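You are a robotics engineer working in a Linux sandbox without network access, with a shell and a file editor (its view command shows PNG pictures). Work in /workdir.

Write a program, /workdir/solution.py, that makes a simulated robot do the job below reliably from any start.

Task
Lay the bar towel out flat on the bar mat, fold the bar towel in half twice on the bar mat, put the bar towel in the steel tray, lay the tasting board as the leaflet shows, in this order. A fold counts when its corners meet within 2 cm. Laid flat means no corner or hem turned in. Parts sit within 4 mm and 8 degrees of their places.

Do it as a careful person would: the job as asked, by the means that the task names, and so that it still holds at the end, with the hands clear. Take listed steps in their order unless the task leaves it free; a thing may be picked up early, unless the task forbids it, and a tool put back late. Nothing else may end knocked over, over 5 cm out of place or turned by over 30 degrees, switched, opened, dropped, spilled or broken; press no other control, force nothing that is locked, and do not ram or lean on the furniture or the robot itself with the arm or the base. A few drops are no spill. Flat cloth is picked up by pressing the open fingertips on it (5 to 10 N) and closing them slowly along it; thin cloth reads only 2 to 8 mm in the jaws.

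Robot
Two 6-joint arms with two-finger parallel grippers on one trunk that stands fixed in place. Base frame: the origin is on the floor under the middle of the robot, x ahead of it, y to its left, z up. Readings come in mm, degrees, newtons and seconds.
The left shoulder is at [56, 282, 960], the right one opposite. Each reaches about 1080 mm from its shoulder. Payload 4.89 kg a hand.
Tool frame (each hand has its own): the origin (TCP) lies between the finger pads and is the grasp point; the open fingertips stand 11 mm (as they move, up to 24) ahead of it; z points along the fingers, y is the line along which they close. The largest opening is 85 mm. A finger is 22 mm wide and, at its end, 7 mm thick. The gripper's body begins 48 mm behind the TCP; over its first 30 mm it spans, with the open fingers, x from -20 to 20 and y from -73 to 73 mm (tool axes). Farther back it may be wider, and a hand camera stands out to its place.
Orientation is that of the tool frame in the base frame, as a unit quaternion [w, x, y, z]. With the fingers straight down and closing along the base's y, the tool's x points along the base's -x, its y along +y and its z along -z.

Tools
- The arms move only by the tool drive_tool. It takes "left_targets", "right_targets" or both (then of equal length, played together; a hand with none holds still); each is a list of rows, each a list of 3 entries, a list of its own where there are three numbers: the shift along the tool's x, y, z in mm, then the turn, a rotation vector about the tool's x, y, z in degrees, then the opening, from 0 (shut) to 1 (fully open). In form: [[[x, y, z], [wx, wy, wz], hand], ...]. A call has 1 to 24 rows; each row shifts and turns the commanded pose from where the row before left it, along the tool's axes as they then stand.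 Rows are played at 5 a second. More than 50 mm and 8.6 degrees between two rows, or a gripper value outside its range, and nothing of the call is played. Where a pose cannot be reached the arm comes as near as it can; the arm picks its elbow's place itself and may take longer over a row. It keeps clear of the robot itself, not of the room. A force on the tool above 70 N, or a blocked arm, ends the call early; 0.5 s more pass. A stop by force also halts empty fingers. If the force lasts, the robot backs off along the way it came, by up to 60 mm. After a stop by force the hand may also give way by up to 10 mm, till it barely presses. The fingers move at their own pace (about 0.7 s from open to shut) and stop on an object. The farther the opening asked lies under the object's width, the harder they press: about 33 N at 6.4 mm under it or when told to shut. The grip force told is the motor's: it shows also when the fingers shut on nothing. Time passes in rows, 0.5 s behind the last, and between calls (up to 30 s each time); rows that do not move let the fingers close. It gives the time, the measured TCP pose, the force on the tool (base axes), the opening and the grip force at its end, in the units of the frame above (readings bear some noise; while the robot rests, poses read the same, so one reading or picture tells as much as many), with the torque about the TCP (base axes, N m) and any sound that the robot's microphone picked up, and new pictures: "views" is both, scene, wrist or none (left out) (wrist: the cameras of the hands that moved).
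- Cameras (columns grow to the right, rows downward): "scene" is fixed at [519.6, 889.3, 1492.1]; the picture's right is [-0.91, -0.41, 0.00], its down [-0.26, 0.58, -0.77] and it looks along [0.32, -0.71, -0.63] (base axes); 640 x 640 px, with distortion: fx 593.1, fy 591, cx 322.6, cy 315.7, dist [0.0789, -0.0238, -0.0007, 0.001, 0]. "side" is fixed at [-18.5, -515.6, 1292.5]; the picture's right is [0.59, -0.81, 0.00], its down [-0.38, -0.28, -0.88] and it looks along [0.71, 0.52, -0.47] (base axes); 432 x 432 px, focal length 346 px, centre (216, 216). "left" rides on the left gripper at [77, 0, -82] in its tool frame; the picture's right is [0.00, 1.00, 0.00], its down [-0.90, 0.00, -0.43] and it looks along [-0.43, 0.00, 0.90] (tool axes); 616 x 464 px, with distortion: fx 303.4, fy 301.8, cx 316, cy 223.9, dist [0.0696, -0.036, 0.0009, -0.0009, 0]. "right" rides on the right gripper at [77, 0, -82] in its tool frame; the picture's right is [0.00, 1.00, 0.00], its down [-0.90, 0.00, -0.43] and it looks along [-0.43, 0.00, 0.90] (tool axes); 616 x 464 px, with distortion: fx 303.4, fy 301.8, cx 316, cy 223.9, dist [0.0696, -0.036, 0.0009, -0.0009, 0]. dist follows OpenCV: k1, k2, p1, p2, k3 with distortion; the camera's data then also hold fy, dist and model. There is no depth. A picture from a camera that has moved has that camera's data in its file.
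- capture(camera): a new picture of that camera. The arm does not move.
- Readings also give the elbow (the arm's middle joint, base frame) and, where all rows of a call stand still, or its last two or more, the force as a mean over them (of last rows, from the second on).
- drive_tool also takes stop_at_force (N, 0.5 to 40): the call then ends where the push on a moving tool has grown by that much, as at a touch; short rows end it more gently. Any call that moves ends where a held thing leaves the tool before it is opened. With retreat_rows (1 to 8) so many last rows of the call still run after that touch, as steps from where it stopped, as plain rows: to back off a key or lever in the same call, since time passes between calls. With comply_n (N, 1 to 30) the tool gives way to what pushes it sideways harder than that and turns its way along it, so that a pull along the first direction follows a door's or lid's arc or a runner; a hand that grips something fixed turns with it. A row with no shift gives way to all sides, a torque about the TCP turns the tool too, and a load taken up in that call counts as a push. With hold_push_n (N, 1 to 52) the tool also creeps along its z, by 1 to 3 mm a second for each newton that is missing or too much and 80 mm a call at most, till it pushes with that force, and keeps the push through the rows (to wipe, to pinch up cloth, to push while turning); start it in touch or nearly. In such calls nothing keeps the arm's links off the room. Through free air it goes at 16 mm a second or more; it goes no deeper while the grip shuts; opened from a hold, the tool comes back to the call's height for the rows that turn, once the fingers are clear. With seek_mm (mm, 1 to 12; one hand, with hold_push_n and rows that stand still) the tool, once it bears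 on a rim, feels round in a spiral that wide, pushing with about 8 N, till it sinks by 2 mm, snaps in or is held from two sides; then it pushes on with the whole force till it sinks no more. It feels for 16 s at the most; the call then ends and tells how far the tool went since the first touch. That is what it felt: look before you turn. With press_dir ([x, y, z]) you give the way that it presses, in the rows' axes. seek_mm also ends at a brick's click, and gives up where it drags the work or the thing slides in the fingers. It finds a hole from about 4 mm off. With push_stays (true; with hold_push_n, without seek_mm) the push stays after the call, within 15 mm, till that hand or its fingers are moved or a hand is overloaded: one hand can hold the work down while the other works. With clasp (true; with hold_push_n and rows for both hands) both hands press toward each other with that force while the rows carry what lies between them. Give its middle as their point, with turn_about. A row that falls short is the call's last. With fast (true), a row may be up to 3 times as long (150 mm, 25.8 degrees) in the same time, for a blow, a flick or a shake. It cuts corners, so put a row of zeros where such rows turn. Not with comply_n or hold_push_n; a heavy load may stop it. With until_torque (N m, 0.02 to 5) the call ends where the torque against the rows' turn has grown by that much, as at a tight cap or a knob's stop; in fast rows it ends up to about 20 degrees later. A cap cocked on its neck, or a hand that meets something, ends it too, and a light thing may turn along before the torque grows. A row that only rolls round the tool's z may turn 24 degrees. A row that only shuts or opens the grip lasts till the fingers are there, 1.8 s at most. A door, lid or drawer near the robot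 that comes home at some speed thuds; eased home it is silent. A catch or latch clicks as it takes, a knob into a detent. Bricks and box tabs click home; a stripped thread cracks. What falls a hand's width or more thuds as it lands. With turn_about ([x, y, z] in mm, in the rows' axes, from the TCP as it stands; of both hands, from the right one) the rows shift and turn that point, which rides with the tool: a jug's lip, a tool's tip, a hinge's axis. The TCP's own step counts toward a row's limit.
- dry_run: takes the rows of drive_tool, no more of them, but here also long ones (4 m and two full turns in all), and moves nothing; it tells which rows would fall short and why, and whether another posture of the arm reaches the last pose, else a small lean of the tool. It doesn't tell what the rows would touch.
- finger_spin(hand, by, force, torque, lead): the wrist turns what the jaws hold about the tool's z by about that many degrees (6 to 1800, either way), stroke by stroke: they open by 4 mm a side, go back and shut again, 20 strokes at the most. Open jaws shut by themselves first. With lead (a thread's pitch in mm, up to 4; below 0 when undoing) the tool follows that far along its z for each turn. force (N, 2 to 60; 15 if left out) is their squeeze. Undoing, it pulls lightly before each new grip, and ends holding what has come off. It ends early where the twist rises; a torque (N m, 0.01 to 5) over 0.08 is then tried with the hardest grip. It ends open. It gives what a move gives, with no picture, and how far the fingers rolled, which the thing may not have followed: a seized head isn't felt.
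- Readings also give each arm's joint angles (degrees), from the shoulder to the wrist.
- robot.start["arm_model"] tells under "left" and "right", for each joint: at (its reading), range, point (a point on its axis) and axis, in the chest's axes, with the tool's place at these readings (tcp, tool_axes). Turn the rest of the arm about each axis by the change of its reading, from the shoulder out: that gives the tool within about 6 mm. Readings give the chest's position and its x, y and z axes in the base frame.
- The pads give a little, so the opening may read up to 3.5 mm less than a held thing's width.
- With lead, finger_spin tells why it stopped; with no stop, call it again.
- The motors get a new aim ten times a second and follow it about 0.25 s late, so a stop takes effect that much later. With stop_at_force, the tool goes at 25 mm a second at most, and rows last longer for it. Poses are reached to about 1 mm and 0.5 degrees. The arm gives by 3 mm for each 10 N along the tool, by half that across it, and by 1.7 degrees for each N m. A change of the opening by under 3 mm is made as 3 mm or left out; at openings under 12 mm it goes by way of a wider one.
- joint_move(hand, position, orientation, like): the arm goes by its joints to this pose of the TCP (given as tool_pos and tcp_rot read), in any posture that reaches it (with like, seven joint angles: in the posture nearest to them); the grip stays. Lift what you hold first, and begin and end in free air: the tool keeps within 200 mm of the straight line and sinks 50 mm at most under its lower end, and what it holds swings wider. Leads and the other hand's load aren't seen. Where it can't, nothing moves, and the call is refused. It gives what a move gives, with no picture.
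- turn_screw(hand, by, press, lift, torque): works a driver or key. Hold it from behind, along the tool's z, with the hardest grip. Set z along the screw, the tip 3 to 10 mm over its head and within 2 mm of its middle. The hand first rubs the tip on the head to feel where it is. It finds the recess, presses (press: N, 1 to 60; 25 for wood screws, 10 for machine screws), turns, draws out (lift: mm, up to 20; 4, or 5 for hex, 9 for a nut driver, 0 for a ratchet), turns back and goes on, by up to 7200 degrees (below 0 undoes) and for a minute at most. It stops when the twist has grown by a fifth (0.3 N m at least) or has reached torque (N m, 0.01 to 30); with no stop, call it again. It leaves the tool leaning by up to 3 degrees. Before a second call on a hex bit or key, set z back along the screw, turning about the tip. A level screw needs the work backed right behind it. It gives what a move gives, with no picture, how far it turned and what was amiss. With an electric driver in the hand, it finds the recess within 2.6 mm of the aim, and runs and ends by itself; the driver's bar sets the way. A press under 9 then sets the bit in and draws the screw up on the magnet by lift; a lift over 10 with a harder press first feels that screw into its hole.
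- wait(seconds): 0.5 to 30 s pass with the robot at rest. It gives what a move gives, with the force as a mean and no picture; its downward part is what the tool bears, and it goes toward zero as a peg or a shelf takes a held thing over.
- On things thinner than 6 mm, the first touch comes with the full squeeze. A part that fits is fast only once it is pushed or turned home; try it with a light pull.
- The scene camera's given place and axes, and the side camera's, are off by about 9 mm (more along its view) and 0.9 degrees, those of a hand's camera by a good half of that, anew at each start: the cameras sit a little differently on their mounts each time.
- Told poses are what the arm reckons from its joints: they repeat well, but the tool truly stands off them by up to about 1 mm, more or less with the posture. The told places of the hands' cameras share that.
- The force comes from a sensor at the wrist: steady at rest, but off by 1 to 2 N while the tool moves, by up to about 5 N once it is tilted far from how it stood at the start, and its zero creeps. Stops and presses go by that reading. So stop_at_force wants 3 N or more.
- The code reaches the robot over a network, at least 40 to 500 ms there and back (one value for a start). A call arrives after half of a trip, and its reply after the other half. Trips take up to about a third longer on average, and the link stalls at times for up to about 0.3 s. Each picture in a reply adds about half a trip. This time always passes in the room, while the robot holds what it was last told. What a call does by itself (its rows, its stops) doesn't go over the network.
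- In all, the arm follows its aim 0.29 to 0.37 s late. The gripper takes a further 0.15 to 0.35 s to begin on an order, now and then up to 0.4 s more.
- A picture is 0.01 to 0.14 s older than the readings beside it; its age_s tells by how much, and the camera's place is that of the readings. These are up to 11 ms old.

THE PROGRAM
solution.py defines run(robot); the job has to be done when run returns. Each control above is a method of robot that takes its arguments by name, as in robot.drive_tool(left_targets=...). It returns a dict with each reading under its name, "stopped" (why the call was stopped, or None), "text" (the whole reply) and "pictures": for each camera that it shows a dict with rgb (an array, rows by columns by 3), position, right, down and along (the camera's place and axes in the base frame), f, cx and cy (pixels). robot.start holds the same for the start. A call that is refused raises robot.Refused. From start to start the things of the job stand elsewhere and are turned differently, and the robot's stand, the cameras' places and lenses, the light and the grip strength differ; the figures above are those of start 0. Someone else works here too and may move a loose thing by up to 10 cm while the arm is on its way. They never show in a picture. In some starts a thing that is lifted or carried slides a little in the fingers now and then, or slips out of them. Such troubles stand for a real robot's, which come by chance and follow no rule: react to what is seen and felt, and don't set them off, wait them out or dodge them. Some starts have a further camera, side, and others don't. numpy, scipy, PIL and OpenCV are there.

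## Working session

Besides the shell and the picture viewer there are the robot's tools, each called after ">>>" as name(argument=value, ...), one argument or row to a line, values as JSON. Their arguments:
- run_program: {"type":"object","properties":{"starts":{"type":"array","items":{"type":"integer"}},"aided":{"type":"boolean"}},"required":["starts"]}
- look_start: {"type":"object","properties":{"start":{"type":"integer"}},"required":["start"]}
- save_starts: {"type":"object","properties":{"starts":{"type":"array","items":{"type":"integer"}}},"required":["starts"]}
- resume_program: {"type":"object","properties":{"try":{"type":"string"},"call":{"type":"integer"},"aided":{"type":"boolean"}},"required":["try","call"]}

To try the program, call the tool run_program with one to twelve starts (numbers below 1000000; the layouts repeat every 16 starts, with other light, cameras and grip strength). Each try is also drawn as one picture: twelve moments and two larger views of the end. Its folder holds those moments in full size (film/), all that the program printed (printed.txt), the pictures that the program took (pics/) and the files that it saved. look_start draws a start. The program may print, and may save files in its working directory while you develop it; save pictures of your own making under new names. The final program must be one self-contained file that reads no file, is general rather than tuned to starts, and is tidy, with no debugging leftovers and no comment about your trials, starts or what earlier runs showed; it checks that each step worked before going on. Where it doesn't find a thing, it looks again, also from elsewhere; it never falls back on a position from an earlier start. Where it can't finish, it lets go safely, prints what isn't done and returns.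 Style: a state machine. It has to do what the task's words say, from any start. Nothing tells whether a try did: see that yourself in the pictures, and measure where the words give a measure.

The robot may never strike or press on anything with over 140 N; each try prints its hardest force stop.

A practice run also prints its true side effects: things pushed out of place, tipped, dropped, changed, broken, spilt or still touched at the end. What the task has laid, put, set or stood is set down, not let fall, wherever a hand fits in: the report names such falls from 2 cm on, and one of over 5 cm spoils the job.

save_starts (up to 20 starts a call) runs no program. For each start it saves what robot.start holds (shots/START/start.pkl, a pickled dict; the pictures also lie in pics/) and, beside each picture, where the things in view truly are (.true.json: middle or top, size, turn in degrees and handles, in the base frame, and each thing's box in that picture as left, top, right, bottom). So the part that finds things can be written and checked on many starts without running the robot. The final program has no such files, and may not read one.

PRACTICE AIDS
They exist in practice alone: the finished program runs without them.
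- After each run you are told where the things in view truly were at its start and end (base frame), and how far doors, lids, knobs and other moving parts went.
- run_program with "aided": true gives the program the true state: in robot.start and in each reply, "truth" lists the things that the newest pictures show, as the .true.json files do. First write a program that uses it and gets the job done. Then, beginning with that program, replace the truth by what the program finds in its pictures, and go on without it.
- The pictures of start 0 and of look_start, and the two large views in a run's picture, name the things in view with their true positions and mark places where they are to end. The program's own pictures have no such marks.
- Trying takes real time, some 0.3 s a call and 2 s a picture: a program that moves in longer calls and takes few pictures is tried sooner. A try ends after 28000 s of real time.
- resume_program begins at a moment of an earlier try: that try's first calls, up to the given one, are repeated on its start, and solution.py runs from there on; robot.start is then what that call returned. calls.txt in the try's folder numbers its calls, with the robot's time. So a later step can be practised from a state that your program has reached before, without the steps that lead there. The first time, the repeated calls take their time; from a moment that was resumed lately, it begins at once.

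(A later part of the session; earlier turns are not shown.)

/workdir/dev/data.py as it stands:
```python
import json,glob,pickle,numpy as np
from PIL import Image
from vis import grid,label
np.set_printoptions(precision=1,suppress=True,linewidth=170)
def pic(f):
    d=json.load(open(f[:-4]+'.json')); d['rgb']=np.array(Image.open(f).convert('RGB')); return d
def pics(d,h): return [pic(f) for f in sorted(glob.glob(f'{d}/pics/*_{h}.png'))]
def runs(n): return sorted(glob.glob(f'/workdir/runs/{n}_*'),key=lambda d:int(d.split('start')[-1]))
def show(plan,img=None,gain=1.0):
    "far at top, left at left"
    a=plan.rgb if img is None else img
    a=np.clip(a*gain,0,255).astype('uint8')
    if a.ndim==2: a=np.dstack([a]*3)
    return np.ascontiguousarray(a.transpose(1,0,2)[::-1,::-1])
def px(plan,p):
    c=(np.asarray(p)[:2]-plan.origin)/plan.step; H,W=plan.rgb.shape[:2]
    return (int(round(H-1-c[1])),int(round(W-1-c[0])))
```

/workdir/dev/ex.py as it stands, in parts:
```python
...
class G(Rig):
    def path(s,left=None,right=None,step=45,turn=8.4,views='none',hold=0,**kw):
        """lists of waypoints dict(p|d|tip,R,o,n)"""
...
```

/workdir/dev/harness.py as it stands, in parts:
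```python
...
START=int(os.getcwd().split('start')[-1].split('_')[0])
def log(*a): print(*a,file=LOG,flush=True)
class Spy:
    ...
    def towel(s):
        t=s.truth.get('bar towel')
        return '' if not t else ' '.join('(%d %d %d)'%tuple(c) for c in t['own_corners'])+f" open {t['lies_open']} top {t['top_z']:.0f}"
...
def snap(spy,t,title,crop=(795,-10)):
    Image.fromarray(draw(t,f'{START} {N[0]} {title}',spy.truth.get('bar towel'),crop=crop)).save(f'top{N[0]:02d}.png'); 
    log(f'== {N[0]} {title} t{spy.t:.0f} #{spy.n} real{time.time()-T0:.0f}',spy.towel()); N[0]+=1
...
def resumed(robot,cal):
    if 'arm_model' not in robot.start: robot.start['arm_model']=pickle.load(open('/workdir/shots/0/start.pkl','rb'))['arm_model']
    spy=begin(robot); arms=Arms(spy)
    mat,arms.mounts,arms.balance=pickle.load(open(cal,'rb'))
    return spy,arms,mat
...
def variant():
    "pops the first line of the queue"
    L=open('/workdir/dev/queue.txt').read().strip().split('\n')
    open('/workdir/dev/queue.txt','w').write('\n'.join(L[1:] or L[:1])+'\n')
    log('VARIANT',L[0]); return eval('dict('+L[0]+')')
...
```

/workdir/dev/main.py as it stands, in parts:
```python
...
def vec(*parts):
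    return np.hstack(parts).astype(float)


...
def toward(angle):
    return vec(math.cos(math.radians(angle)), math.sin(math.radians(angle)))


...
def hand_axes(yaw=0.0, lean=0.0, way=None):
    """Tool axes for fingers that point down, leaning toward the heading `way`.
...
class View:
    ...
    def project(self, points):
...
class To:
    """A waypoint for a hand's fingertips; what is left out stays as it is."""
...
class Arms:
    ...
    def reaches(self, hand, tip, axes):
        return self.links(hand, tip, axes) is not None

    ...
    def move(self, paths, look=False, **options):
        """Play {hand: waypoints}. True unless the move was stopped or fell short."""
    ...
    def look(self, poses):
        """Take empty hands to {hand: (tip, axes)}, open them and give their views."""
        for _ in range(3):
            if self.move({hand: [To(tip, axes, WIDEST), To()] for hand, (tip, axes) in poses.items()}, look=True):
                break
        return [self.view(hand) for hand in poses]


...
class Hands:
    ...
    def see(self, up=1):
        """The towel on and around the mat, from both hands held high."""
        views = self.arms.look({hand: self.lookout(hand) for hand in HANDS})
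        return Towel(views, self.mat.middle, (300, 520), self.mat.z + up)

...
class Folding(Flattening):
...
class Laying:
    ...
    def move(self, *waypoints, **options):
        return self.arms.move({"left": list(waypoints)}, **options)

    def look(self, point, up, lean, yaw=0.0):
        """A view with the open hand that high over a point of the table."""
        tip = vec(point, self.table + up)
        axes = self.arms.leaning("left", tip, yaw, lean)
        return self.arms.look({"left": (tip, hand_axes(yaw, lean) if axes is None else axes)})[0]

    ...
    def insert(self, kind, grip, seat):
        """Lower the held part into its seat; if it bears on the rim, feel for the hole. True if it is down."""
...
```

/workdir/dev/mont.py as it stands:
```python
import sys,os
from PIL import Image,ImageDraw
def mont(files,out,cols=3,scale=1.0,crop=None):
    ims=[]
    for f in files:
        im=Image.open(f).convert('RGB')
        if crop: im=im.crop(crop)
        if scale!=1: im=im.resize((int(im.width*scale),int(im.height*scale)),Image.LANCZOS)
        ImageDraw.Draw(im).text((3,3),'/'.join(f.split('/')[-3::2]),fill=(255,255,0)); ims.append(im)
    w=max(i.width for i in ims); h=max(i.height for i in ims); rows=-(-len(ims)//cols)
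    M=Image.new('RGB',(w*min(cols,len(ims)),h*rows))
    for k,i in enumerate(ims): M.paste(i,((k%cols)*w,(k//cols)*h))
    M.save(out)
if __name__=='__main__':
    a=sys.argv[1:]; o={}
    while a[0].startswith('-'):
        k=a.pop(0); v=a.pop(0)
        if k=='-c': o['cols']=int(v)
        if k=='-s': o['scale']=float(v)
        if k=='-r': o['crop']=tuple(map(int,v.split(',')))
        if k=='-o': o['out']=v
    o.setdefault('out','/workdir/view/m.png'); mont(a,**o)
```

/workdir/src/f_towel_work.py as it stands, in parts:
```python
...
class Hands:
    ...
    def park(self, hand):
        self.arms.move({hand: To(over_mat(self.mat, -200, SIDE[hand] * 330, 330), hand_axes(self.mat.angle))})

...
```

```bash
cd /workdir; sed -i "s/''.join(w\[4:7\])}{w\[7\]}/' '.join(w[4:7])}/" dev/bsum.py; python3 dev/bsum.py 066 | cut -c1-600; sed -n '/STATE BLOCKS/,$p' runs/066_start173/log.txt | cut -c1-170 | head -90
```

```text
168 b106 
   yelG f76 c75 DROPPED 0.38 ([847, 370, 776], -103, 0) b105 
   redG f80 c75 h[-1.9,2.1]80 b98 d-0.2  ([724, 404, 786], -5, 0) 
   blaG f82 c71 h[-0.6,2.8]82 b99 d0.1  ([724, 338, 786], -64, 0) 
   bluG f81 c75 h[-3.1,2.1]85 b95 d-3.9  ([724, 270, 786], -35, 0) 
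   yelG f73 c75 h[-1.2,1.9]80 b97 d4.8 s-0.1  ([716, 468, 786], -32, 0) yelg40 27 redg66 30 blag79 45 blug71 49 
   yelG f30/58/29/79 c72 h[-0.6,2.2]82 b94 d-1.0  ([718, 469, 786], 85, 0) yelg73 51 redg66 38 blag80 52 blug69 48 
   yelB f94 c95 h[0.8,1.7]92 b103 d7.2 s-0.5  ([663, 467, 778], -89, 0) 
   redB f94 c94 DROPPED 0.22 ([778, 257, 756], -110, 0) b105 
   blaB f87 c90 h[2.1,3.5]82 b99 d11.0 s3.1  ([665, 334, 778], -88, 0) 
   bluB f94 c96 h[1.0,1.9]96 b99 d7.2 s-0.5  ([665, 269, 778], -89, 0) 
   redB f73 c58 h[2.2,1.7]79 b87 d11.5 s3.5  ([665, 406, 778], -88, 0) yelb90 74 redb85 55 blab84 64 blub87 71 
   END 934.3 2010
169 
   TROUBLE time 
   END 779.3 2012
170 b106 
   yelG f81 c79 h[1.4,1.2]83 b104 d0.2  ([723, 469, 786], 16, 0) 
   redG f82 c73 h[1.4,0.4]87 b105 d0.1  ([724, 404, 786], 7, 0) 
   blaG f90 c82 h[0.9,0.6]72 b105 d0.3  ([723, 337, 786], -15, 0) 
   bluG f85 c76 h[0.9,0.5]85 b102 d-0.1  ([723, 272, 786], -18, 0) yelg78 50 redg74 49 blag83 56 blug79 49 
   yelB f95 c96 h[0.2,0.8]95 b103 d-0.4  ([669, 469, 778], -91, 0) 
   redB f91 c94 h[-0.1,0.7]89 b99 d7.3 s-0.8  ([668, 404, 778], -90, 0) 
   blaB f97 c91 h[-0.6,0.4]71 b95 d7.5 s-0.7  ([669, 337, 778], -89, 0) 
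   bluB f83 c95 h[0.4,0.9]95 b98 d-0.5  ([669, 271, 778], -90, 0) yelb91 80 redb88 73 blab84 71 blub85 78 
   END 1040.5 2378
171 
   TROUBLE time 
   END 687.1 2028
172 b105 
   yelG f78 c72 h[-0.2,0.2]84 b99 d0.2  ([723, 470, 786], -31, 0) 
   redG f82 c76 h[0.6,0.4]81 b96 d0.1  ([724, 404, 786], -6, 0) 
   blaG f84 c80 DROPPED 0.21 ([969, 245, 762], 35, 88) b105 
   bluG f82 c75 h[-0.4,0.1]86 b93 d4.8 s0.3  ([723, 270, 786], -36, 0) 
   blaG f34/74 c72 SLIP b105 
   blaG f43/64/31/42 c51 c50 c63 c56 lying ([725, 89, 766], -1, 89) stood ([721, 88, 780], 39, 0) b105 
   blaG f62/36/35/40 c60 h[-1.2,0.8]71 b95 d0.4  ([724, 336, 786], 109, 0) yelg78 52 redg68 43 blag82 51 blug71 46 
   yelB f95 c96 h[0.4,0.0]94 b103 d-0.7  ([669, 468, 778], -91, 0) 
   blaB f86 c78 DROPPED 0.85 ([807, 460, 746], -131, 90) b105 
   redB f92 c92 h[2.2,1.0]91 b100 d11.1 s3.3  ([668, 401, 778], -90, 0) 
   bluB f72 c81 h[0.6,0.4]95 b100 d-0.6  ([669, 270, 778], -89, 0) 
   blaB f47/81 c56 c38 b105 
   blaB f52/45/46/46 c29 b105 
   blaB f53/46/50/44 c52 b105 
   blaB f51/46/51/44 c54 b105 
   blaB f51/46/45/45 c48 b105 
   blaB f52/44/51/45 c57 b105 
   TROUBLE the black name block could not be seated 
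   END 1476.0 2794
173 b99 
   yelG f77 c10 b99 
   redG f82 c76 h[-2.6,0.8]84 b79 d-4.4  ([723, 402, 786], -6, 0) 
   blaG f82 c76 h[-0.8,0.8]82 b91 d0.1  ([724, 338, 786], -39, 0) 
   bluG f79 c73 h[-0.4,0.5]85 b92 d0.0  ([723, 272, 786], -25, 0) 
   yelG f77 c73 h[-0.8,0.7]83 b68 d-0.1  ([724, 470, 786], -56, 0) yelg58 41 redg69 36 blag74 43 blug75 39 
   yelB f79 c82 h[0.1,0.4]90 b90 d-0.6  ([669, 469, 778], -90, 0) 
   redB f94 c92 h[2.0,1.1]91 b93 d9.2 s0.9  ([669, 403, 778], -90, 0) 
   bluB f78 c86 h[0.1,0.6]94 b97 d-0.9  ([669, 271, 778], -90, 0) 
   blaB f47/45/46/45 c60 h[0.6,1.3]68 b90 d7.3 s-0.8  ([668, 336, 778], -90, 0) yelb26 20 redb55 46 blab78 65 blub88 69 
   yelB f0/69/38/78 c33 b79 
   yelB f14/0/0/72 c48 b78 
   yelB f0/62/35/77 c32 b79 
   yelB f0/66/35/78 c42 b80 
   yelB f0/66/35/77 c44 b78 
   yelB f0/63/35/77 c41 b78 
   yelB f15/0/0/72 c45 b78 
   TROUBLE the yellow name block could not be seated 
   END 829.9 1739
174 
   TROUBLE time 
   END 753.1 2018
175 b105 
   yelG f77 c76 h[-3.1,2.5]71 b95 d5.3 s0.7  ([721, 474, 786], -8, 0) 
   redG f72 c71 h[0.2,1.1]81 b104 d0.2  ([721, 406, 786], -34, 0) 
   blaG f85 c82 h[-0.6,1.5]73 b103 d0.2  ([723, 340, 786], -42, 0) 
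   bluG f77 c73 h[-0.2,1.4]84 b100 d0.3  ([723, 275, 786], -32, 0) yelg75 52 redg70 42 blag82 59 blug71 52 
   yelB f84 c96 h[0.0,0.6]95 b101 d8.0 s-0.1  ([666, 472, 778], -89, 0) 
   redB f89 c92 h[0.5,0.8]90 b99 d7.4 s-0.6  ([666, 406, 778], -89, 0) 
   blaB f62/38/36/39 c70 h[0.2,3.7]72 b92 d7.5 s-0.2  ([667, 341, 778], -89, 0) 
   bluB f91 c96 h[-0.5,0.8]93 b94 d-0.3  ([668, 274, 778], -89, 0) yelb92 82 redb87 77 blab80 70 blub86 80 
   END 721.9 1648
176 
   TROUBLE time 
   END 753.9 2061
177 
   TROUBLE time 
   END 765.7 2092
178 b104 
   yelG f80 c70 h[1.9,1.6]40 b101 d15.5 s13.3 h[0.0,-1.0]33 b100 PUT b104 
   redG f81 c74 h[-3.9,0.2]72 b103 PUT b104 
   blaG f84 c78 h[-2.1,0.7]73 b101 d0.0  ([724, 339, 786], -13, 0) 
   bluG f86 c76 h[-0.8,0.7]89 b100 d0.5  ([724, 273, 786], -32, 0) 
   yelG f81 c73 h[-0.6,1.1]88 b103 d0.3  ([723, 471, 786], -4, 0) 
   redG f80 c74 h[-0.8,1.0]88 b101 d0.1  ([723, 405, 786], -4, 0) yelg75 50 redg71 44 blag87 51 blug76 45 
   yelB f95 c96 h[0.8,0.9]94 b102 d-0.4  ([669, 469, 778], -90, 0) 
   redB f92 c92 h[0.0,1.0]94 b98 d-0.4  ([670, 404, 778], -90, 0) 
   blaB f90 c86 h[0.0,3.1]66 b94 d-0.5  ([670, 338, 778], -90, 0) 
   bluB f83 c87 h[0.8,0.8]94 b92 d-0.8  ([670, 272, 778], -90, 0) yelb92 77 redb86 58 blab85 63 blub87 70 
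   END 918.7 2079
179 b106 
   yelG f77 c7 b105 
   redG f81 c70 h[0.0,0.2]82 b101 d0.1  ([723, 404, 786], 14, 0) 
   blaG f88 c83 h[-0.4,0.4]83 b102 d-0.2  ([723, 337, 786], -8, 0) 
   bluG f39/0/0/86 c75 h[0.0,0.5]84 b97 d-0.3  ([723, 271, 786], 5, 0) 
   yelG f78 c73 h[0.4,0.8]82 b100 d-0.3  ([724, 469, 786], -22, 0) yelg78 51 redg72 43 blag84 49 blug77 52 
   yelB f87 c96 h[0.5,-0.6]93 b103 d7.3 s-0.3  ([669, 470, 778], -90, 0) 
   redB f93 c93 h[-0.5,-0.6]86 b100 d7.0 s-0.5  ([668, 404, 778], -90, 0) 
   blaB f91 c86 h[-0.2,1.2]73 b98 d7.4 s-0.2  ([667, 338, 778], -90, 0) 
   bluB f90 c95 h[1.2,-0.6]95 b93 d-0.6  ([667, 271, 778], -91, 0) yelb93 82 redb86 69 blab84 68 blub88 76 
   END 747.9 1666
STATE BLOCKS t541 #184 real1265
544s #186 found name block yellow False [820. 411. 740.  -5.] 79 o 84.7 85.2
544s #186 found name block red False [791. 242. 740. -20.] 93 o 84.7 85.2
544s #186 found name block black False [800. 335. 740.  23.] 41 o 84.7 85.2
544s #186 found name block black True [786. 334. 740.   0.] 38 o 84.7 85.2
544s #186 found name block black False [721. 350. 770. -60.] 33 o 84.7 85.2
544s #186 found name block black True [719. 341. 776. -34.] 38 o 84.7 85.2
544s #186 found name block blue False [807. 337. 740.   5.] 77 o 84.7 85.2
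544s #186 TAKE yellow name block o 84.7 85.2
548s #187 close yellow [820. 412. 740.  -5.] 82 o 84.7 85.2
   true yellow name block ([820.0, 411.0, 756.0], -96.0, 0)
558s #190 gripped True o 44.9 85.2
   hover ([669.0, 470.0, 826.0], -90.0, 0) tip [669.5, 469.6, 821.6]
562s #191 in hand [0.1, 0.4] 90 o 44.9 85.2
562s #191 board [705.1, 370.5, 739.8, -0.0] 90 o 44.9 85.2
567s #194 down -0.6 [-0.  0.  3.] o 44.9 85.2
   put ([669.0, 469.0, 778.0], -90.0, 0) tip [668.6, 468.0, 857.1]
575s #198 found name block red False [792. 242. 740. -20.] 94 o 85.2 85.2
575s #198 found name block black False [1015.  125.  740.   12.] 34 o 85.2 85.2
575s #198 found name block black True [952. 189. 740. -89.] 46 o 85.2 85.2
575s #198 found name block black False [722. 346. 763. -53.] 39 o 85.2 85.2
575s #198 found name block black True [719. 340. 776. -21.] 38 o 85.2 85.2
575s #198 found name block blue False [807. 337. 740.   5.] 78 o 85.2 85.2
575s #198 TAKE red name block o 85.2 85.2
579s #199 close red [791. 241. 740. -20.] 92 o 85.2 85.2
   true red name block ([791.0, 242.0, 756.0], -110.0, 0)
588s #202 gripped True o 44.9 85.2
   hover ([669.0, 404.0, 825.0], -90.0, 0) tip [667.9, 403.5, 822.4]
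592s #203 in hand [2.0, 1.1] 91 o 44.9 85.2
592s #203 board [705.0, 370.5, 739.8, -0.1] 93 o 44.9 85.2
597s #206 down 9.2 [-0.  0.  4.] o 44.9 85.2
   !! 207 the left tool went since the first touch: [-1.9, 0.3, -8.2] | stopped in row 10 (left hand): it sank and bears again, or is held from two sides; the commanded p
602s #207 sought 0.9 [-1.  1.  2.] o 44.9 85.2
   put ([669.0, 403.0, 778.0], -90.0, 0) tip [668.6, 403.2, 859.6]
609s #211 found name block black False [801. 335. 740.  22.] 41 o 84.7 85.2
609s #211 found name block black True [952. 189. 740. -88.] 47 o 84.7 85.2
609s #211 found name block black False [722. 350. 768. -59.] 35 o 84.7 85.2
609s #211 found name block black True [720. 337. 774.  -4.] 39 o 84.7 85.2
609s #211 found name block blue False [807. 336. 740.   4.] 78 o 84.7 85.2
609s #211 TAKE blue name block o 84.7 85.2
613s #212 close blue [806. 337. 740.   4.] 86 o 84.7 85.2
   true blue name block ([806.0, 337.0, 756.0], -87.0, 0)
622s #215 gripped True o 44.9 85.2
   hover ([668.0, 271.0, 827.0], -90.0, 0) tip [669.0, 270.9, 822.1]
626s #216 in hand [0.1, 0.6] 94 o 44.9 85.2
626s #216 board [705.7, 370.0, 739.8, -0.3] 97 o 44.9 85.2
632s #219 down -0.9 [-1.  0.  3.] o 44.9 85.2
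   put ([669.0, 271.0, 778.0], -90.0, 0) tip [669.1, 270.8, 856.6]
639s #223 found name block black False [1015.  125.  740.   14.] 35 o 85.2 85.2
639s #223 found name block black True [952. 189. 740. -90.] 46 o 85.2 85.2
639s #223 found name block black False [722. 347. 762. -52.] 37 o 85.2 85.2
639s #223 found name block black True [726. 331. 768. -94.] 40 o 85.2 85.2
645s #225 found name block black False [799. 199. 740. -88.] 38 o 85.2 85.2
645s #225 found name block black True [955. 189. 740. -90.] 46 o 85.2 85.2
645s #225 found name block black False [706. 370. 762.   0.] 0 o 85.2 85.2
645s #225 found name block black True [706. 370. 762.   0.] 0 o 85.2 85.2
649s #227 found name block black False [939. 446. 740.   8.] 57 o 85.2 85.2
649s #227 found name block black True [734. 309. 740. -45.] 51 o 85.2 85.2
649s #227 found name block black False [723. 330. 749.  -6.] 51 o 85.2 85.2
649s #227 found name block black True [715. 345. 765.  38.] 48 o 85.2 85.2
655s #229 found name block black False [731. 340. 740.  -4.] 45 o 85.2 85.2
655s #229 found name block black True [662. 268. 740.  -0.] 47 o 85.2 85.2
655s #229 found name block black False [720. 336. 758.  12.] 49 o 85.2 85.2
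655s #229 found name block black True [658. 272. 748.   1.] 47 o 85.2 85.2
662s #231 found name block black False [729. 343. 740.  48.] 47 o 85.2 85.2
662s #231 found name block black True [740. 353. 740. -59.] 45 o 85.2 85.2
662s #231 found name block black False [725. 335. 752. -99.] 46 o 85.2 85.2
662s #231 found name block black True [733. 341. 762. -54.] 45 o 85.2 85.2
662s #231 TAKE black name block o 85.2 85.2
666s #232 close black [944. 445. 740. -11.] 60 o 85.2 85.2
   true black name block ([945.0, 445.0, 756.0], -102.0, 0)
676s #235 gripped True o 45.1 85.2
   hover ([670.0, 338.0, 826.0], -91.0, 0) tip [669.6, 337.6, 821.8]
680s #236 in hand [0.6, 1.3] 68 o 45.1 85.2
680s #236 board [705.3, 370.4, 739.8, -0.2] 90 o 45.1 85.2
686s #239 down 7.3 [-1.  0.  3.] o 45.1 85.2
   !! 240 the left tool went since the first touch: [-1.7, -1.4, -8.1] | stopped in row 10 (left hand): it sank and bears again, or is held from two sides; the commanded 
690s #240 sought -0.8 [-1.  1.  2.] o 45.1 85.2
   put ([668.0, 336.0, 778.0], -90.0, 0) tip [667.8, 336.1, 858.1]
697s #244 check name block yellow 26 20 o 85.2 85.2
697s #244 check name block red 55 46 o 85.2 85.2
697s #244 check name block black 78 65 o 85.2 85.2
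697s #244 check name block blue 88 69 o 85.2 85.2
STATE BLOCKS t697 #244 real1524
701s #246 found name block yellow False [797. 674. 740.  60.] 22 o 85.2 85.2
701s #246 found name block yellow True [724. 474. 740. -44.] 22 o 85.2 85.2
701s #246 found name block yellow False [708. 461. 756.  57.] 26 o 85.2 85.2
701s #246 found name block yellow True [707. 455. 760. -36.] 28 o 85.2 85.2
706s #248 found name block yellow False [815. 340. 740.   0.] 0 o 85.2 85.2
706s #248 found name block yellow True [1024.  169.  740.    6.] 14 o 85.2 85.2
```

```bash
cd /workdir; grep -h "force\b\|blocked" runs/066_start17[24]/log.txt | cut -c1-260; for s in 176 177; do echo == $s; sed -n '/STATE STOW/,/STATE FLATTEN/p' runs/066_start$s/log.txt | cut -c1-200; done
```

```text
   !! 50 stopped in row 13 (right hand): the force on the tool passed its limit at 70 N (the readings are from after the stop); the commanded pose is now the measured one
   !! 199 stopped in row 13 (right hand): the force on the tool passed its limit at 70 N (the readings are from after the stop); the commanded pose is now the measured one
== 176
STATE STOW t393 #116 real852
400s #119 tray [723.5, -376.2, 739.9, -0.2] 84 o 83.1 85.0
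419s #125 grip 22.8 o 83.1 2.7
419s #125 nip o 83.1 2.7
   at 127 (828 58 748) (833 51 748) (824 57 753) (831 58 745) open 0.22 top 806
431s #129 grip 34.6 o 3.9 2.7
431s #129 under left o 3.9 2.7
   at 130 (828 58 747) (832 52 748) (822 58 754) (831 58 745) open 0.24 top 790
   at 133 (829 59 747) (830 54 748) (820 60 752) (831 59 745) open 0.21 top 805
448s #135 grip 22.1 o 3.9 4.3
448s #135 under right o 3.9 4.3
   at 135 (829 59 747) (829 54 748) (820 59 752) (831 59 745) open 0.22 top 805
   at 136 (857 -285 792) (874 -293 801) (884 -290 819) (844 -288 781) open 0.16 top 891
   at 137 (792 -281 748) (793 -293 749) (784 -288 754) (795 -281 745) open 0.24 top 791
472s #142 NEAT? [ 736. -371.] 2.2 [125. 163.] 89 129.7 172.4 3.7 o 35.9 85.0
== 12 STOW t472 #142 real1155 (800 -283 748) (799 -295 749) (788 -289 754) (802 -283 745) open 0.27 top 762
SPREAD 15 18
475s #143 NEAT? [ 739. -368.] 1.8 [128. 168.] 90 130.5 175.4 3.2 o 85.0 85.0
== 13 STOW t475 #143 real1160 (800 -283 748) (799 -295 749) (788 -289 754) (802 -283 745) open 0.27 top 762
SPREAD 15 18
STATE FLATTEN t475 #143 real1160
== 177
STATE STOW t496 #161 real1218
502s #164 tray [723.1, -374.5, 739.8, -0.2] 85 o 82.8 85.1
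   !! 170 stopped in row 4 (right hand): the held thing left the tool; the commanded pose is now the measured one
521s #170 grip 32.8 o 82.8 2.3
521s #170 nip o 82.8 2.3
   at 172 (824 59 755) (823 63 751) (827 65 745) (818 66 754) open 0.21 top 811
533s #174 grip 32.7 o 3.9 2.3
533s #174 under left o 3.9 2.3
   at 175 (824 59 755) (823 63 750) (827 66 745) (816 66 753) open 0.23 top 798
   at 177 (823 59 754) (824 64 751) (826 66 745) (814 66 755) open 0.21 top 817
549s #179 grip 32.9 o 3.9 3.2
549s #179 under right o 3.9 3.2
   at 179 (823 59 754) (824 64 751) (826 66 745) (814 66 755) open 0.22 top 811
   at 180 (884 -293 812) (870 -289 802) (868 -288 794) (879 -287 821) open 0.18 top 898
   at 181 (783 -291 754) (785 -286 749) (787 -284 745) (775 -285 753) open 0.21 top 800
573s #186 NEAT? [ 729. -368.] -3.1 [112. 163.] 83 124.5 166.9 3.4 o 36.1 85.1
== 19 STOW t573 #186 real1535 (791 -294 755) (794 -289 749) (795 -288 745) (783 -287 753) open 0.26 top 775
SPREAD 12 14
576s #187 NEAT? [ 729. -366.] -1.4 [118. 164.] 84 123.5 178.2 1.3 o 85.1 84.9
== 20 STOW t576 #187 real1540 (791 -294 755) (794 -289 749) (795 -288 745) (783 -287 753) open 0.26 top 775
SPREAD 12 14
STATE FLATTEN t576 #187 real1540
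```

```bash
cd /workdir; grep -E "flat\?|^== " runs/066_start169/log.txt | cut -c1-150 | sed -n 12,62p; python3 dev/mont.py -c 4 -s 0.8 $(ls runs/066_start169/top{06,08,10,12,14,16,19,21,23,25,27,29}.png)
```

```text
200s #67 flat? 0.8 [ 4.  0. 16.  4.] [325. 254.] -11.8 0.0 o 85.0 85.3
== 7  t231 #78 real490 (616 -198 745) (835 -183 754) (839 142 745) (611 103 745) open 0.88 top 768
== 8  t243 #82 real506 (606 -157 745) (843 -174 753) (905 145 745) (650 152 745) open 0.97 top 760
== 9  t272 #93 real559 (689 -203 745) (903 -185 757) (914 134 745) (689 130 752) open 0.86 top 775
272s #93 flat? 0.9 [1. 6. 2. 1.] [219. 336.] -5.5 0.0 o 85.3 85.3
== 10  t284 #97 real575 (630 -204 745) (873 -183 754) (883 138 745) (626 133 750) open 1.0 top 754
284s #97 flat? 1.0 [ 2.  2.  0. 13.] [258. 338.] -9.3 0.0 o 85.3 85.3
== 11  t312 #108 real630 (689 -202 745) (906 -180 758) (914 135 745) (689 135 750) open 0.85 top 774
312s #108 flat? 0.9 [3. 3. 1. 6.] [227. 335.] -6.4 0.0 o 85.0 85.3
== 12  t324 #112 real652 (634 -201 745) (875 -176 754) (880 144 745) (624 137 750) open 1.0 top 754
324s #112 flat? 1.0 [ 4.  1.  1. 13.] [259. 338.] -9.1 0.0 o 85.3 85.3
== 13  t355 #123 real743 (661 103 745) (678 -140 754) (976 -150 745) (971 99 745) open 0.92 top 767
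355s #123 flat? 0.9 [ 3.  1. 13.  2.] [307. 255.] -9.5 0.1 o 85.0 85.3
== 14  t366 #127 real765 (627 105 745) (668 -137 752) (971 -135 745) (962 116 748) open 0.97 top 757
366s #127 flat? 0.8 [ 5.  1. 15.  3.] [326. 255.] -10.6 0.0 o 85.3 85.3
== 15  t397 #138 real861 (844 144 745) (627 127 758) (639 -181 745) (844 -187 746) open 0.85 top 774
397s #138 flat? 0.8 [1. 1. 0. 6.] [208. 333.] -4.6 0.0 o 85.3 85.3
== 16  t410 #142 real885 (912 149 745) (667 134 754) (654 -184 745) (910 -189 750) open 1.0 top 754
410s #142 flat? 1.0 [ 0. 15.  6.  2.] [258. 338.] -10.7 0.0 o 85.3 85.3
== 17  t440 #153 real987 (941 -157 745) (926 88 754) (639 104 745) (630 -148 746) open 0.92 top 769
440s #153 flat? 0.8 [13.  9.  4.  0.] [307. 255.] -10.6 0.1 o 85.3 85.3
== 18  t477 #165 real1120 (969 -152 745) (965 92 756) (663 106 745) (663 -150 745) open 0.91 top 769
477s #165 flat? 1.0 [6. 2. 3. 2.] [310. 257.] -4.0 0.0 o 85.3 85.3
== 19  t489 #169 real1141 (966 -156 745) (955 89 756) (632 106 745) (628 -154 745) open 1.0 top 756
489s #169 flat? 1.0 [13.  1.  1.  3.] [338. 258.] -9.1 0.0 o 85.3 85.3
== 20  t518 #180 real1246 (619 -187 745) (834 -182 757) (844 141 745) (610 132 744) open 0.86 top 774
== 21  t531 #184 real1266 (615 -155 745) (845 -173 752) (908 144 745) (654 170 747) open 0.97 top 756
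531s #184 flat? 0.8 [ 4.  5.  7. 15.] [251. 332.] -10.5 0.0 o 85.3 85.3
== 22  t560 #195 real1366 (689 -200 745) (920 -184 755) (912 133 745) (690 132 748) open 0.87 top 775
560s #195 flat? 0.9 [1. 4. 4. 1.] [224. 334.] -3.4 0.0 o 85.0 85.3
== 23  t573 #199 real1395 (626 -202 745) (871 -187 757) (885 135 745) (627 136 745) open 1.0 top 757
573s #199 flat? 1.0 [ 3.  1.  0. 12.] [258. 338.] -8.5 0.0 o 85.3 85.3
== 24  t605 #210 real1513 (661 104 745) (676 -142 754) (972 -154 745) (975 96 745) open 0.91 top 769
605s #210 flat? 0.9 [ 3.  1. 13.  4.] [307. 254.] -9.2 0.1 o 85.3 85.3
== 25  t616 #214 real1538 (627 106 745) (667 -137 752) (970 -137 745) (961 117 745) open 0.97 top 757
616s #214 flat? 0.8 [ 4.  0. 18.  3.] [329. 254.] -12.3 0.0 o 85.3 85.3
== 26  t648 #225 real1656 (844 143 745) (628 125 757) (630 -193 745) (844 -190 745) open 0.85 top 774
648s #225 flat? 0.8 [1. 1. 2. 5.] [206. 332.] -5.0 0.1 o 85.3 85.0
== 27  t660 #229 real1690 (911 147 745) (666 132 755) (653 -188 745) (908 -191 745) open 0.98 top 755
660s #229 flat? 1.0 [ 0. 14.  4.  1.] [256. 337.] -10.4 0.0 o 85.3 85.3
== 28  t698 #241 real1831 (939 -161 745) (926 85 754) (635 103 745) (628 -149 745) open 0.92 top 768
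698s #241 flat? 0.9 [13.  1.  3.  1.] [305. 255.] -9.3 0.1 o 85.3 85.3
== 29  t710 #245 real1848 (946 -159 745) (926 85 754) (632 100 745) (627 -149 745) open 0.94 top 764
710s #245 flat? 0.9 [15.  2.  7.  0.] [313. 257.] -10.6 0.1 o 85.3 85.3
== 30  t742 #256 real1915 (781 -203 745) (798 -48 745) (749 149 745) (744 -25 745) open 0.37 top 779
742s #256 flat? 0.5 [ 0. 22. 12. 38.] [ 96. 332.] -34.9 0.1 o 85.3 85.3
== 31  t777 #267 real2010 (896 -231 744) (799 -113 745) (922 162 745) (726 18 754) open 0.54 top 769
```

View /workdir/view/m.png

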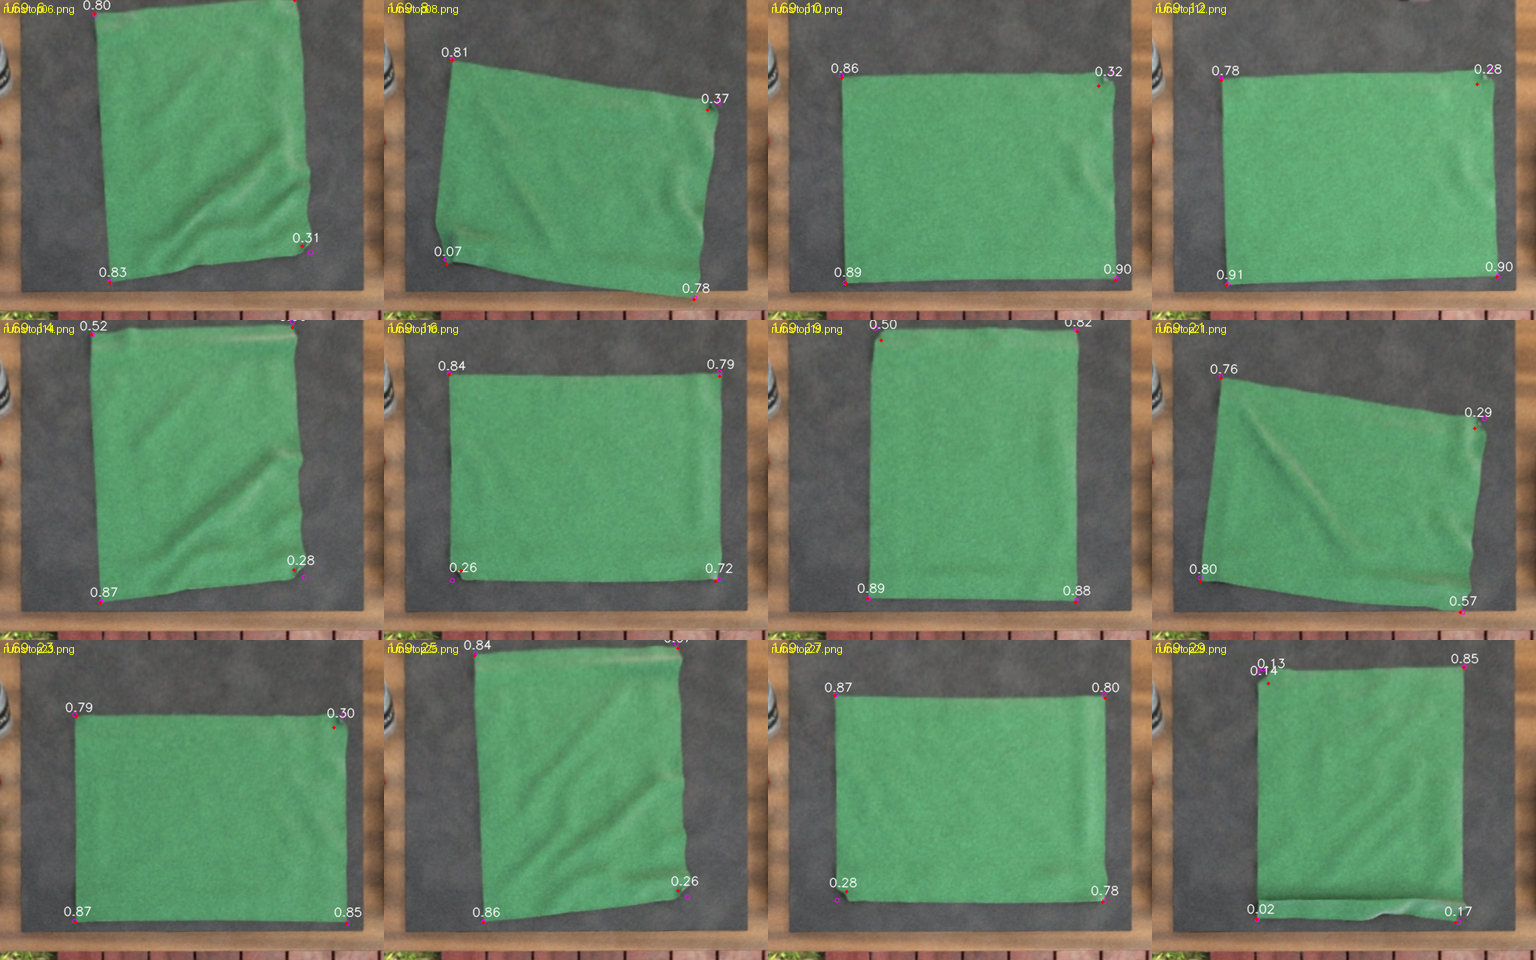

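```bash
cd /workdir; for d in runs/066_start169 runs/066_start174 runs/*_start136 runs/*_start140; do echo "=== $d"; grep -E "pair|^== |MISS|LOST|!!" $d/log.txt | sed -E 's/ o [0-9. ]+$//; s/real[0-9]+//' | cut -c1-130 | head -34; done
```

```text
=== runs/066_start169
== 0  t34 #12  (885 -362 741) (950 -431 759) (985 -422 744) (872 -274 741) open 0.2 top 805
== 1  t64 #23  (780 82 753) (809 76 745) (825 -93 745) (761 -158 747) open 0.33 top 782
68s #24 pair [ 810. -153.] [813.  75.] 1
76s #27 MISS
== 2  t82 #29  (779 92 747) (808 76 745) (824 -94 745) (755 -176 747) open 0.32 top 783
86s #30 pair [808.  80.] [ 809. -142.] 1
== 3  t114 #40  (901 110 757) (848 127 753) (733 -140 745) (918 -203 755) open 0.68 top 775
119s #41 pair [ 769. -130.] [829.  35.] -1
== 4  t145 #51  (875 106 745) (694 90 745) (627 -141 745) (850 -138 748) open 0.69 top 774
148s #52 pair [ 827. -108.] [ 653. -111.] 1
== 5  t189 #63  (663 92 745) (677 -150 755) (995 -154 742) (978 90 748) open 0.94 top 770
== 6  t200 #67  (627 93 745) (673 -147 753) (980 -138 745) (963 112 746) open 0.96 top 757
204s #68 pair [654.  64.] [940.  80.] -1
== 7  t231 #78  (616 -198 745) (835 -183 754) (839 142 745) (611 103 745) open 0.88 top 768
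== 8  t243 #82  (606 -157 745) (843 -174 753) (905 145 745) (650 152 745) open 0.97 top 760
247s #83 pair [873. 126.] [ 827. -160.] 1
== 9  t272 #93  (689 -203 745) (903 -185 757) (914 134 745) (689 130 752) open 0.86 top 775
== 10  t284 #97  (630 -204 745) (873 -183 754) (883 138 745) (626 133 750) open 1.0 top 754
288s #98 pair [856. 114.] [ 859. -175.] 1
== 11  t312 #108  (689 -202 745) (906 -180 758) (914 135 745) (689 135 750) open 0.85 top 774
== 12  t324 #112  (634 -201 745) (875 -176 754) (880 144 745) (624 137 750) open 1.0 top 754
327s #113 pair [651. 106.] [862. 113.] 1
== 13  t355 #123  (661 103 745) (678 -140 754) (976 -150 745) (971 99 745) open 0.92 top 767
== 14  t366 #127  (627 105 745) (668 -137 752) (971 -135 745) (962 116 748) open 0.97 top 757
370s #128 pair [ 953. -106.] [ 682. -120.] -1
== 15  t397 #138  (844 144 745) (627 127 758) (639 -181 745) (844 -187 746) open 0.85 top 774
== 16  t410 #142  (912 149 745) (667 134 754) (654 -184 745) (910 -189 750) open 1.0 top 754
413s #143 pair [ 892. -160.] [ 680. -160.] -1
== 17  t440 #153  (941 -157 745) (926 88 754) (639 104 745) (630 -148 746) open 0.92 top 769
444s #154 pair [ 913. -133.] [917.  72.] 1
== 18  t477 #165  (969 -152 745) (965 92 756) (663 106 745) (663 -150 745) open 0.91 top 769
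== 19  t489 #169  (966 -156 745) (955 89 756) (632 106 745) (628 -154 745) open 1.0 top 756
492s #170 pair [ 654. -126.] [ 944. -126.] -1
== 20  t518 #180  (619 -187 745) (834 -182 757) (844 141 745) (610 132 744) open 0.86 top 774
=== runs/066_start174
== 0  t31 #12  (885 -362 741) (950 -431 759) (985 -422 744) (872 -274 741) open 0.2 top 805
== 1  t62 #23  (799 79 771) (802 76 745) (794 -101 745) (770 -150 771) open 0.37 top 780
66s #24 pair [835.  69.] [ 781. -155.] 1
== 2  t96 #34  (931 104 745) (864 84 764) (856 -114 745) (955 -175 770) open 0.46 top 779
100s #35 pair [ 882. -103.] [911.  71.] -1
== 3  t128 #45  (806 112 745) (662 61 745) (684 -109 747) (779 -162 779) open 0.52 top 782
132s #46 pair [ 663. -123.] [671.  65.] -1
155s #51 MISS
== 4  t161 #53  (792 115 745) (657 61 745) (684 -104 745) (770 -156 781) open 0.5 top 784
165s #54 pair [778.  82.] [669.  58.] 1
== 5  t193 #64  (978 -106 745) (910 79 745) (709 120 750) (669 -57 745) open 0.65 top 777
197s #65 pair [701. -30.] [958. -71.] -1
== 6  t237 #76  (613 -191 744) (842 -155 760) (839 153 745) (599 122 742) open 0.9 top 762
== 7  t249 #80  (618 -154 745) (844 -155 756) (903 158 745) (650 163 749) open 0.95 top 756
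253s #81 pair [881. 129.] [677. 133.] -1
== 8  t287 #91  (925 -183 745) (922 53 756) (635 91 745) (626 -159 745) open 0.89 top 771
== 9  t299 #95  (938 -186 745) (924 53 755) (632 87 745) (624 -159 745) open 0.9 top 768
302s #96 pair [ 921. -153.] [ 659. -127.] -1
== 10  t345 #107  (620 -173 745) (827 -162 755) (843 155 745) (612 147 746) open 0.83 top 775
== 11  t358 #111  (616 -154 745) (833 -161 755) (891 155 745) (636 163 747) open 0.91 top 765
362s #112 pair [862. 136.] [ 822. -147.] 1
== 12  t394 #122  (692 -204 746) (920 -192 754) (917 133 745) (693 129 752) open 0.88 top 771
== 13  t407 #126  (630 -205 745) (875 -190 759) (887 133 745) (630 133 748) open 1.0 top 759
410s #127 pair [861. 112.] [ 863. -176.] 1
== 14  t437 #137  (691 -201 745) (904 -183 756) (918 134 745) (689 137 747) open 0.85 top 775
== 15  t449 #141  (636 -201 745) (876 -176 754) (884 142 745) (627 137 748) open 1.0 top 754
453s #142 pair [653. 108.] [863. 113.] 1
== 16  t486 #152  (661 102 745) (679 -139 754) (977 -153 745) (972 97 745) open 0.91 top 767
== 17  t498 #156  (627 103 745) (667 -134 752) (975 -137 745) (962 116 750) open 0.96 top 756
501s #157 pair [ 953. -106.] [ 683. -116.] -1
== 18  t527 #167  (844 145 745) (632 127 755) (622 -189 745) (846 -187 747) open 0.84 top 773
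== 19  t540 #171  (898 149 745) (658 138 755) (613 -156 745) (851 -182 747) open 0.91 top 767
544s #172 pair [867. 131.] [ 831. -153.] 1
== 20  t569 #182  (918 130 745) (704 116 754) (691 -204 745) (914 -194 745) open 0.83 top 777
=== runs/058_start136
== 0  t34 #13  (885 -362 741) (950 -431 759) (985 -422 744) (872 -274 741) open 0.2 top 805
== 1  t66 #24  (854 19 746) (789 111 745) (747 -79 745) (766 -158 753) open 0.31 top 791
66s #24 pair [ 819. -155.] [808.  60.] -1
== 2  t99 #34  (835 23 745) (622 147 749) (776 -42 745) (624 -152 745) open 0.51 top 776
99s #34 pair [798.  11.] [704.  80.] 1
   !! 43 left hand out of reach, approached as far as the arm can: row 4 (row 4: joint 3 at its end (1 is at the shoulder); short 
   !! 44 left hand out of reach, approached as far as the arm can: row 3 (row 3: joint 3 at its end (1 is at the shoulder); short 
== 3  t136 #45  (971 -111 745) (907 34 745) (658 115 745) (733 -56 775) open 0.71 top 775
136s #45 pair [675.  83.] [937.  34.] 1
== 4  t171 #55  (763 -199 745) (847 -157 746) (892 121 748) (722 57 745) open 0.6 top 772
171s #55 pair [761.  35.] [ 796. -173.] -1
== 5  t202 #65  (618 -171 747) (829 -171 759) (848 130 746) (604 101 745) open 0.83 top 777
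202s #65 pair [833.  97.] [632.  82.] 1
== 6  t236 #75  (670 81 745) (707 -137 766) (934 -145 745) (969 93 755) open 0.79 top 777
236s #75 pair [949.  61.] [762.  45.] -1
== 7  t273 #85  (665 -154 747) (829 -199 763) (851 109 752) (635 88 745) open 0.77 top 777
273s #85 pair [832.  79.] [648.  77.] 1
   !! 94 left hand out of reach, approached as far as the arm can: row 4 (row 4: joint 3 at its end (1 is at the shoulder); short 
   !! 95 left hand out of reach, approached as far as the arm can: row 3 (row 3: joint 3 at its end (1 is at the shoulder); short 
== 8  t307 #96  (662 90 745) (702 -148 762) (966 -147 745) (956 89 750) open 0.85 top 768
== 9  t319 #100  (627 87 745) (668 -155 759) (968 -138 756) (955 110 745) open 0.95 top 759
319s #100 pair [654.  58.] [946.  76.] -1
== 10  t359 #110  (615 -197 745) (833 -182 761) (844 130 753) (611 126 744) open 0.85 top 772
== 11  t372 #114  (604 -156 743) (836 -175 754) (909 133 746) (656 162 746) open 0.96 top 757
372s #114 pair [884. 106.] [676. 132.] 1
== 12  t409 #124  (662 89 745) (700 -151 754) (955 -153 745) (963 95 745) open 0.89 top 769
== 13  t421 #128  (627 86 745) (660 -158 757) (950 -146 746) (962 102 745) open 0.92 top 761
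421s #128 pair [654.  56.] [941.  73.] -1
== 14  t450 #138  (604 -189 741) (832 -178 761) (843 134 745) (610 123 743) open 0.85 top 773
== 15  t463 #142  (602 -156 743) (835 -173 754) (903 136 745) (649 162 746) open 0.96 top 758
463s #142 pair [879. 107.] [671. 132.] 1
== 16  t498 #152  (663 87 745) (711 -133 756) (982 -150 746) (974 93 745) open 0.83 top 771
498s #152 pair [695.  65.] [ 713. -114.] -1
== 17  t529 #162  (635 86 745) (627 -135 751) (920 -144 745) (940 55 745) open 0.79 top 769
=== runs/058_start140
== 0  t29 #12  (885 -362 741) (950 -431 759) (985 -422 744) (872 -274 741) open 0.2 top 805
== 1  t67 #24  (854 9 747) (771 137 745) (829 -13 754) (766 -178 761) open 0.38 top 789
67s #24 pair [ 806. -166.] [772.  84.] -1
== 2  t98 #34  (765 77 745) (637 187 760) (786 -100 745) (630 -171 765) open 0.47 top 777
98s #34 pair [728.  71.] [ 646. -144.] 1
== 3  t136 #45  (963 120 745) (735 86 746) (796 -240 744) (974 -181 770) open 0.83 top 774
== 4  t148 #49  (923 123 745) (671 76 746) (732 -254 741) (963 -191 765) open 0.99 top 765
148s #49 pair [702.  52.] [906.  89.] -1
== 5  t193 #60  (635 94 745) (626 -158 746) (941 -156 745) (919 82 764) open 0.91 top 770
== 6  t204 #64  (633 90 745) (622 -160 745) (952 -155 745) (922 80 763) open 0.94 top 768
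204s #64 pair [ 930. -124.] [ 650. -132.] -1
== 7  t240 #75  (863 131 745) (629 142 745) (622 -184 745) (824 -186 763) open 0.88 top 773
== 8  t253 #79  (929 126 745) (679 177 746) (612 -147 745) (834 -179 754) open 0.97 top 757
253s #79 pair [897. 111.] [ 823. -165.] 1
270s #83 MISS
== 9  t276 #85  (922 124 745) (697 178 746) (621 -149 745) (832 -179 751) open 0.93 top 765
276s #85 pair [723. 147.] [ 657. -134.] -1
== 10  t316 #96  (846 139 745) (606 132 749) (620 -191 745) (823 -177 751) open 0.85 top 775
== 11  t328 #100  (911 136 745) (658 171 749) (611 -156 745) (830 -172 752) open 0.96 top 758
328s #100 pair [685. 143.] [ 645. -138.] -1
== 12  t364 #111  (847 140 745) (617 133 748) (620 -194 745) (824 -176 752) open 0.86 top 774
== 13  t376 #115  (895 138 745) (638 157 747) (609 -165 745) (829 -173 752) open 0.93 top 770
376s #115 pair [863. 120.] [ 813. -163.] 1
== 14  t411 #126  (914 134 745) (689 121 748) (711 -213 745) (919 -170 751) open 0.85 top 774
== 15  t423 #130  (889 138 745) (630 120 747) (656 -218 745) (881 -179 765) open 0.98 top 765
423s #130 pair [658.  92.] [871. 106.] 1
== 16  t463 #141  (973 -153 745) (972 96 746) (663 105 745) (684 -130 761) open 0.91 top 771
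463s #141 pair [689.  75.] [949.  71.] -1
== 17  t501 #152  (854 143 745) (630 130 745) (628 -182 745) (833 -169 761) open 0.84 top 773
== 18  t514 #156  (854 144 745) (630 130 745) (620 -188 745) (851 -172 754) open 0.88 top 772
514s #156 pair [ 657. -173.] [677. -36.] -1
== 19  t551 #166  (847 145 766) (741 72 751) (633 -115 745) (823 -64 755) open 0.52 top 776
== 20  t581 #177  (767 -117 745) (766 -22 750) (866 -52 746) (787 154 762) open 0.29 top 794
```

```bash
cd /workdir; grep -l "remedy" runs/*/solution.py | sed 's/_start.*//' | uniq; d=$(grep -l "remedy" runs/*/solution.py | tail -1); cat $d; cat > solution.py <<'E'
import sys
sys.path.insert(0,'/workdir/dev')
from harness import *
def run(robot):
    d=f'/workdir/runs/066_start{START}'
    spy,arms,mat=resumed(robot,d+'/cal.pkl')
    w=Folding(arms,mat); V=variant()
    t=w.see(); snap(spy,t,'start')
    c=np.array(spy.truth['bar towel']['own_corners'])[1]
    w.park('left')
    for yaw,up,back,lean in ((0,14,60,35),(90,14,60,35),(45,14,60,35),(-60,14,60,35),(135,25,50,25)):
        tip=vec(c[:2]-back*toward(yaw),mat.z+up)
        if not arms.reaches('right',tip,hand_axes(yaw,lean)): log('no reach',yaw); continue
        arms.move({'right':To(tip+(0,0,120),hand_axes(yaw,lean),85)})
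        v=arms.look({'right':(tip,hand_axes(yaw,lean))})[0]; u=v.project(vec(c[:2],mat.z+8)).astype(int)
        Image.fromarray(np.clip(v.rgb*1.3,0,255).astype(np.uint8)).crop((u[0]-90,u[1]-70,u[0]+90,u[1]+70)).rotate(180).resize((540,420),Image.BICUBIC).save(f'peek{spy.n:03d}.png')
        arms.move({'right':To(by=(0,0,120))}); log(yaw,spy.towel())
E
```

```text
runs/031
import sys
sys.path.insert(0,'/workdir/dev')
from harness import *
def run(robot):
    spy=begin(robot); arms=Arms(spy); rnd=random.Random(START)
    mat=survey(arms)
    pickle.dump((mat,arms.mounts,arms.balance),open('cal.pkl','wb'))
    w=Folding(arms,mat); row=[0]; state=['flat']
    def sn(t,title=''):
        if t is None: t=w.see() if state[0]!='tray' else w.see_closely('right',vec(725,-375))
        snap(spy,t,title,crop=(795,-10) if state[0]!='tray' else (725,-375))
        if state[0]!='flat': log('SPREAD',spread(spy),spread3(spy))
        if time.time()-T0>2400 and state[0]=='flat': raise Trouble('time')
        return t
    def remedy(w,t):
        box,share=fit_box(t.outline); box=facing(box,0)
        gaps=[np.linalg.norm(t.outline-c,axis=1).min() for c in box.corners()]
        if t.area<0.94*TOWEL_SIZE.prod() or max(gaps)<8.5 or max(gaps)>30 or row[0]>=3 or (np.abs(np.sort(box.size)-np.sort(TOWEL_SIZE))>9).any():
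            row[0]=0; return False
        k=int(np.argmax(gaps)); way,side=[(1,1),(-1,1),(-1,-1),(1,-1)][k]; hand='left' if side>0 else 'right'; c=box.corners()[k]
        if row[0]==0:
            for j,(off,yaw) in enumerate((((-70,0),0),((-20,-side*70),side*75))):
                tip=vec(c+off,mat.z+45); ax=arms.leaning(hand,tip,yaw,least=24)
                if ax is None: continue
                arms.move({OTHER[hand]:To(over_mat(mat,-150,-side*300,300),hand_axes(0))})
                v=arms.look({hand:(tip,ax)})[0]; u=v.project(vec(c,mat.z)).astype(int)
                Image.fromarray(np.clip(v.rgb*1.3,0,255).astype(np.uint8)).crop((u[0]-70,u[1]-70,u[0]+70,u[1]+70)).rotate(180).resize((420,420),Image.BICUBIC).save(f'ear{N[0]:02d}_{j}.png')
                arms.move({hand:To(by=(0,0,100))})
        row[0]+=1
        mode=rnd.choice(['press','side','side','diag','diag']); force=8 if mode=='press' else rnd.choice([3,6])
        log('REMEDY',mode,force,'corner',way,side,np.round(gaps))
        ins,dep={'press':(12,10),'side':(55,8),'diag':(50,40)}[mode]
        st=Stance(box.world((way*(box.size[0]/2-dep),0)),box.angle,box.size[1]-2*ins)
        st=w.eased(st,60) or w.eased(st)
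        if not st: return False
        shift=vec(box.axes.T@{'press':(0,0),'side':(0,side*62),'diag':(way*46,side*56)}[mode],0)
        if w.both(w.at(st.but(up=60),gap=0),To(),w.at(st.but(up=5),step=25)):
            w.both(To(rows=3),{hand:To(by=shift,step=8),OTHER[hand]:To()},To(),hold_push_n=force)
        w.rise(); return True
    main.snapshot=sn; main.remedy=remedy
    PAR.update(inset=rnd.choice([13,24])); log(PAR)
    try:
      for attempt in range(3):
        state[0]='flat'; box=w.flatten(); log('FLAT',box); state[0]='f1'
        if not w.fold_first(box): log('FAIL fold1'); continue
        t=sn(None,'fold1'); box,share=fit_box(t.outline); box=facing(box,0); log(box,share,np.ptp(box.local(t.outline),axis=0))
        if not w.fold_second(box): log('FAIL fold2'); continue
        t=sn(None,'fold2'); box,share=fit_box(t.outline); box=facing(box,0); log(box,share,np.ptp(box.local(t.outline),axis=0))
        if spread(spy)>40: continue
        state[0]='tray'; ok=w.stow(box,Box(vec(725,-375),0,vec(184,234),744))
        sn(None,'tray'); log('TRAY',ok); break
    except Trouble as e: log('TROUBLE',e)
```

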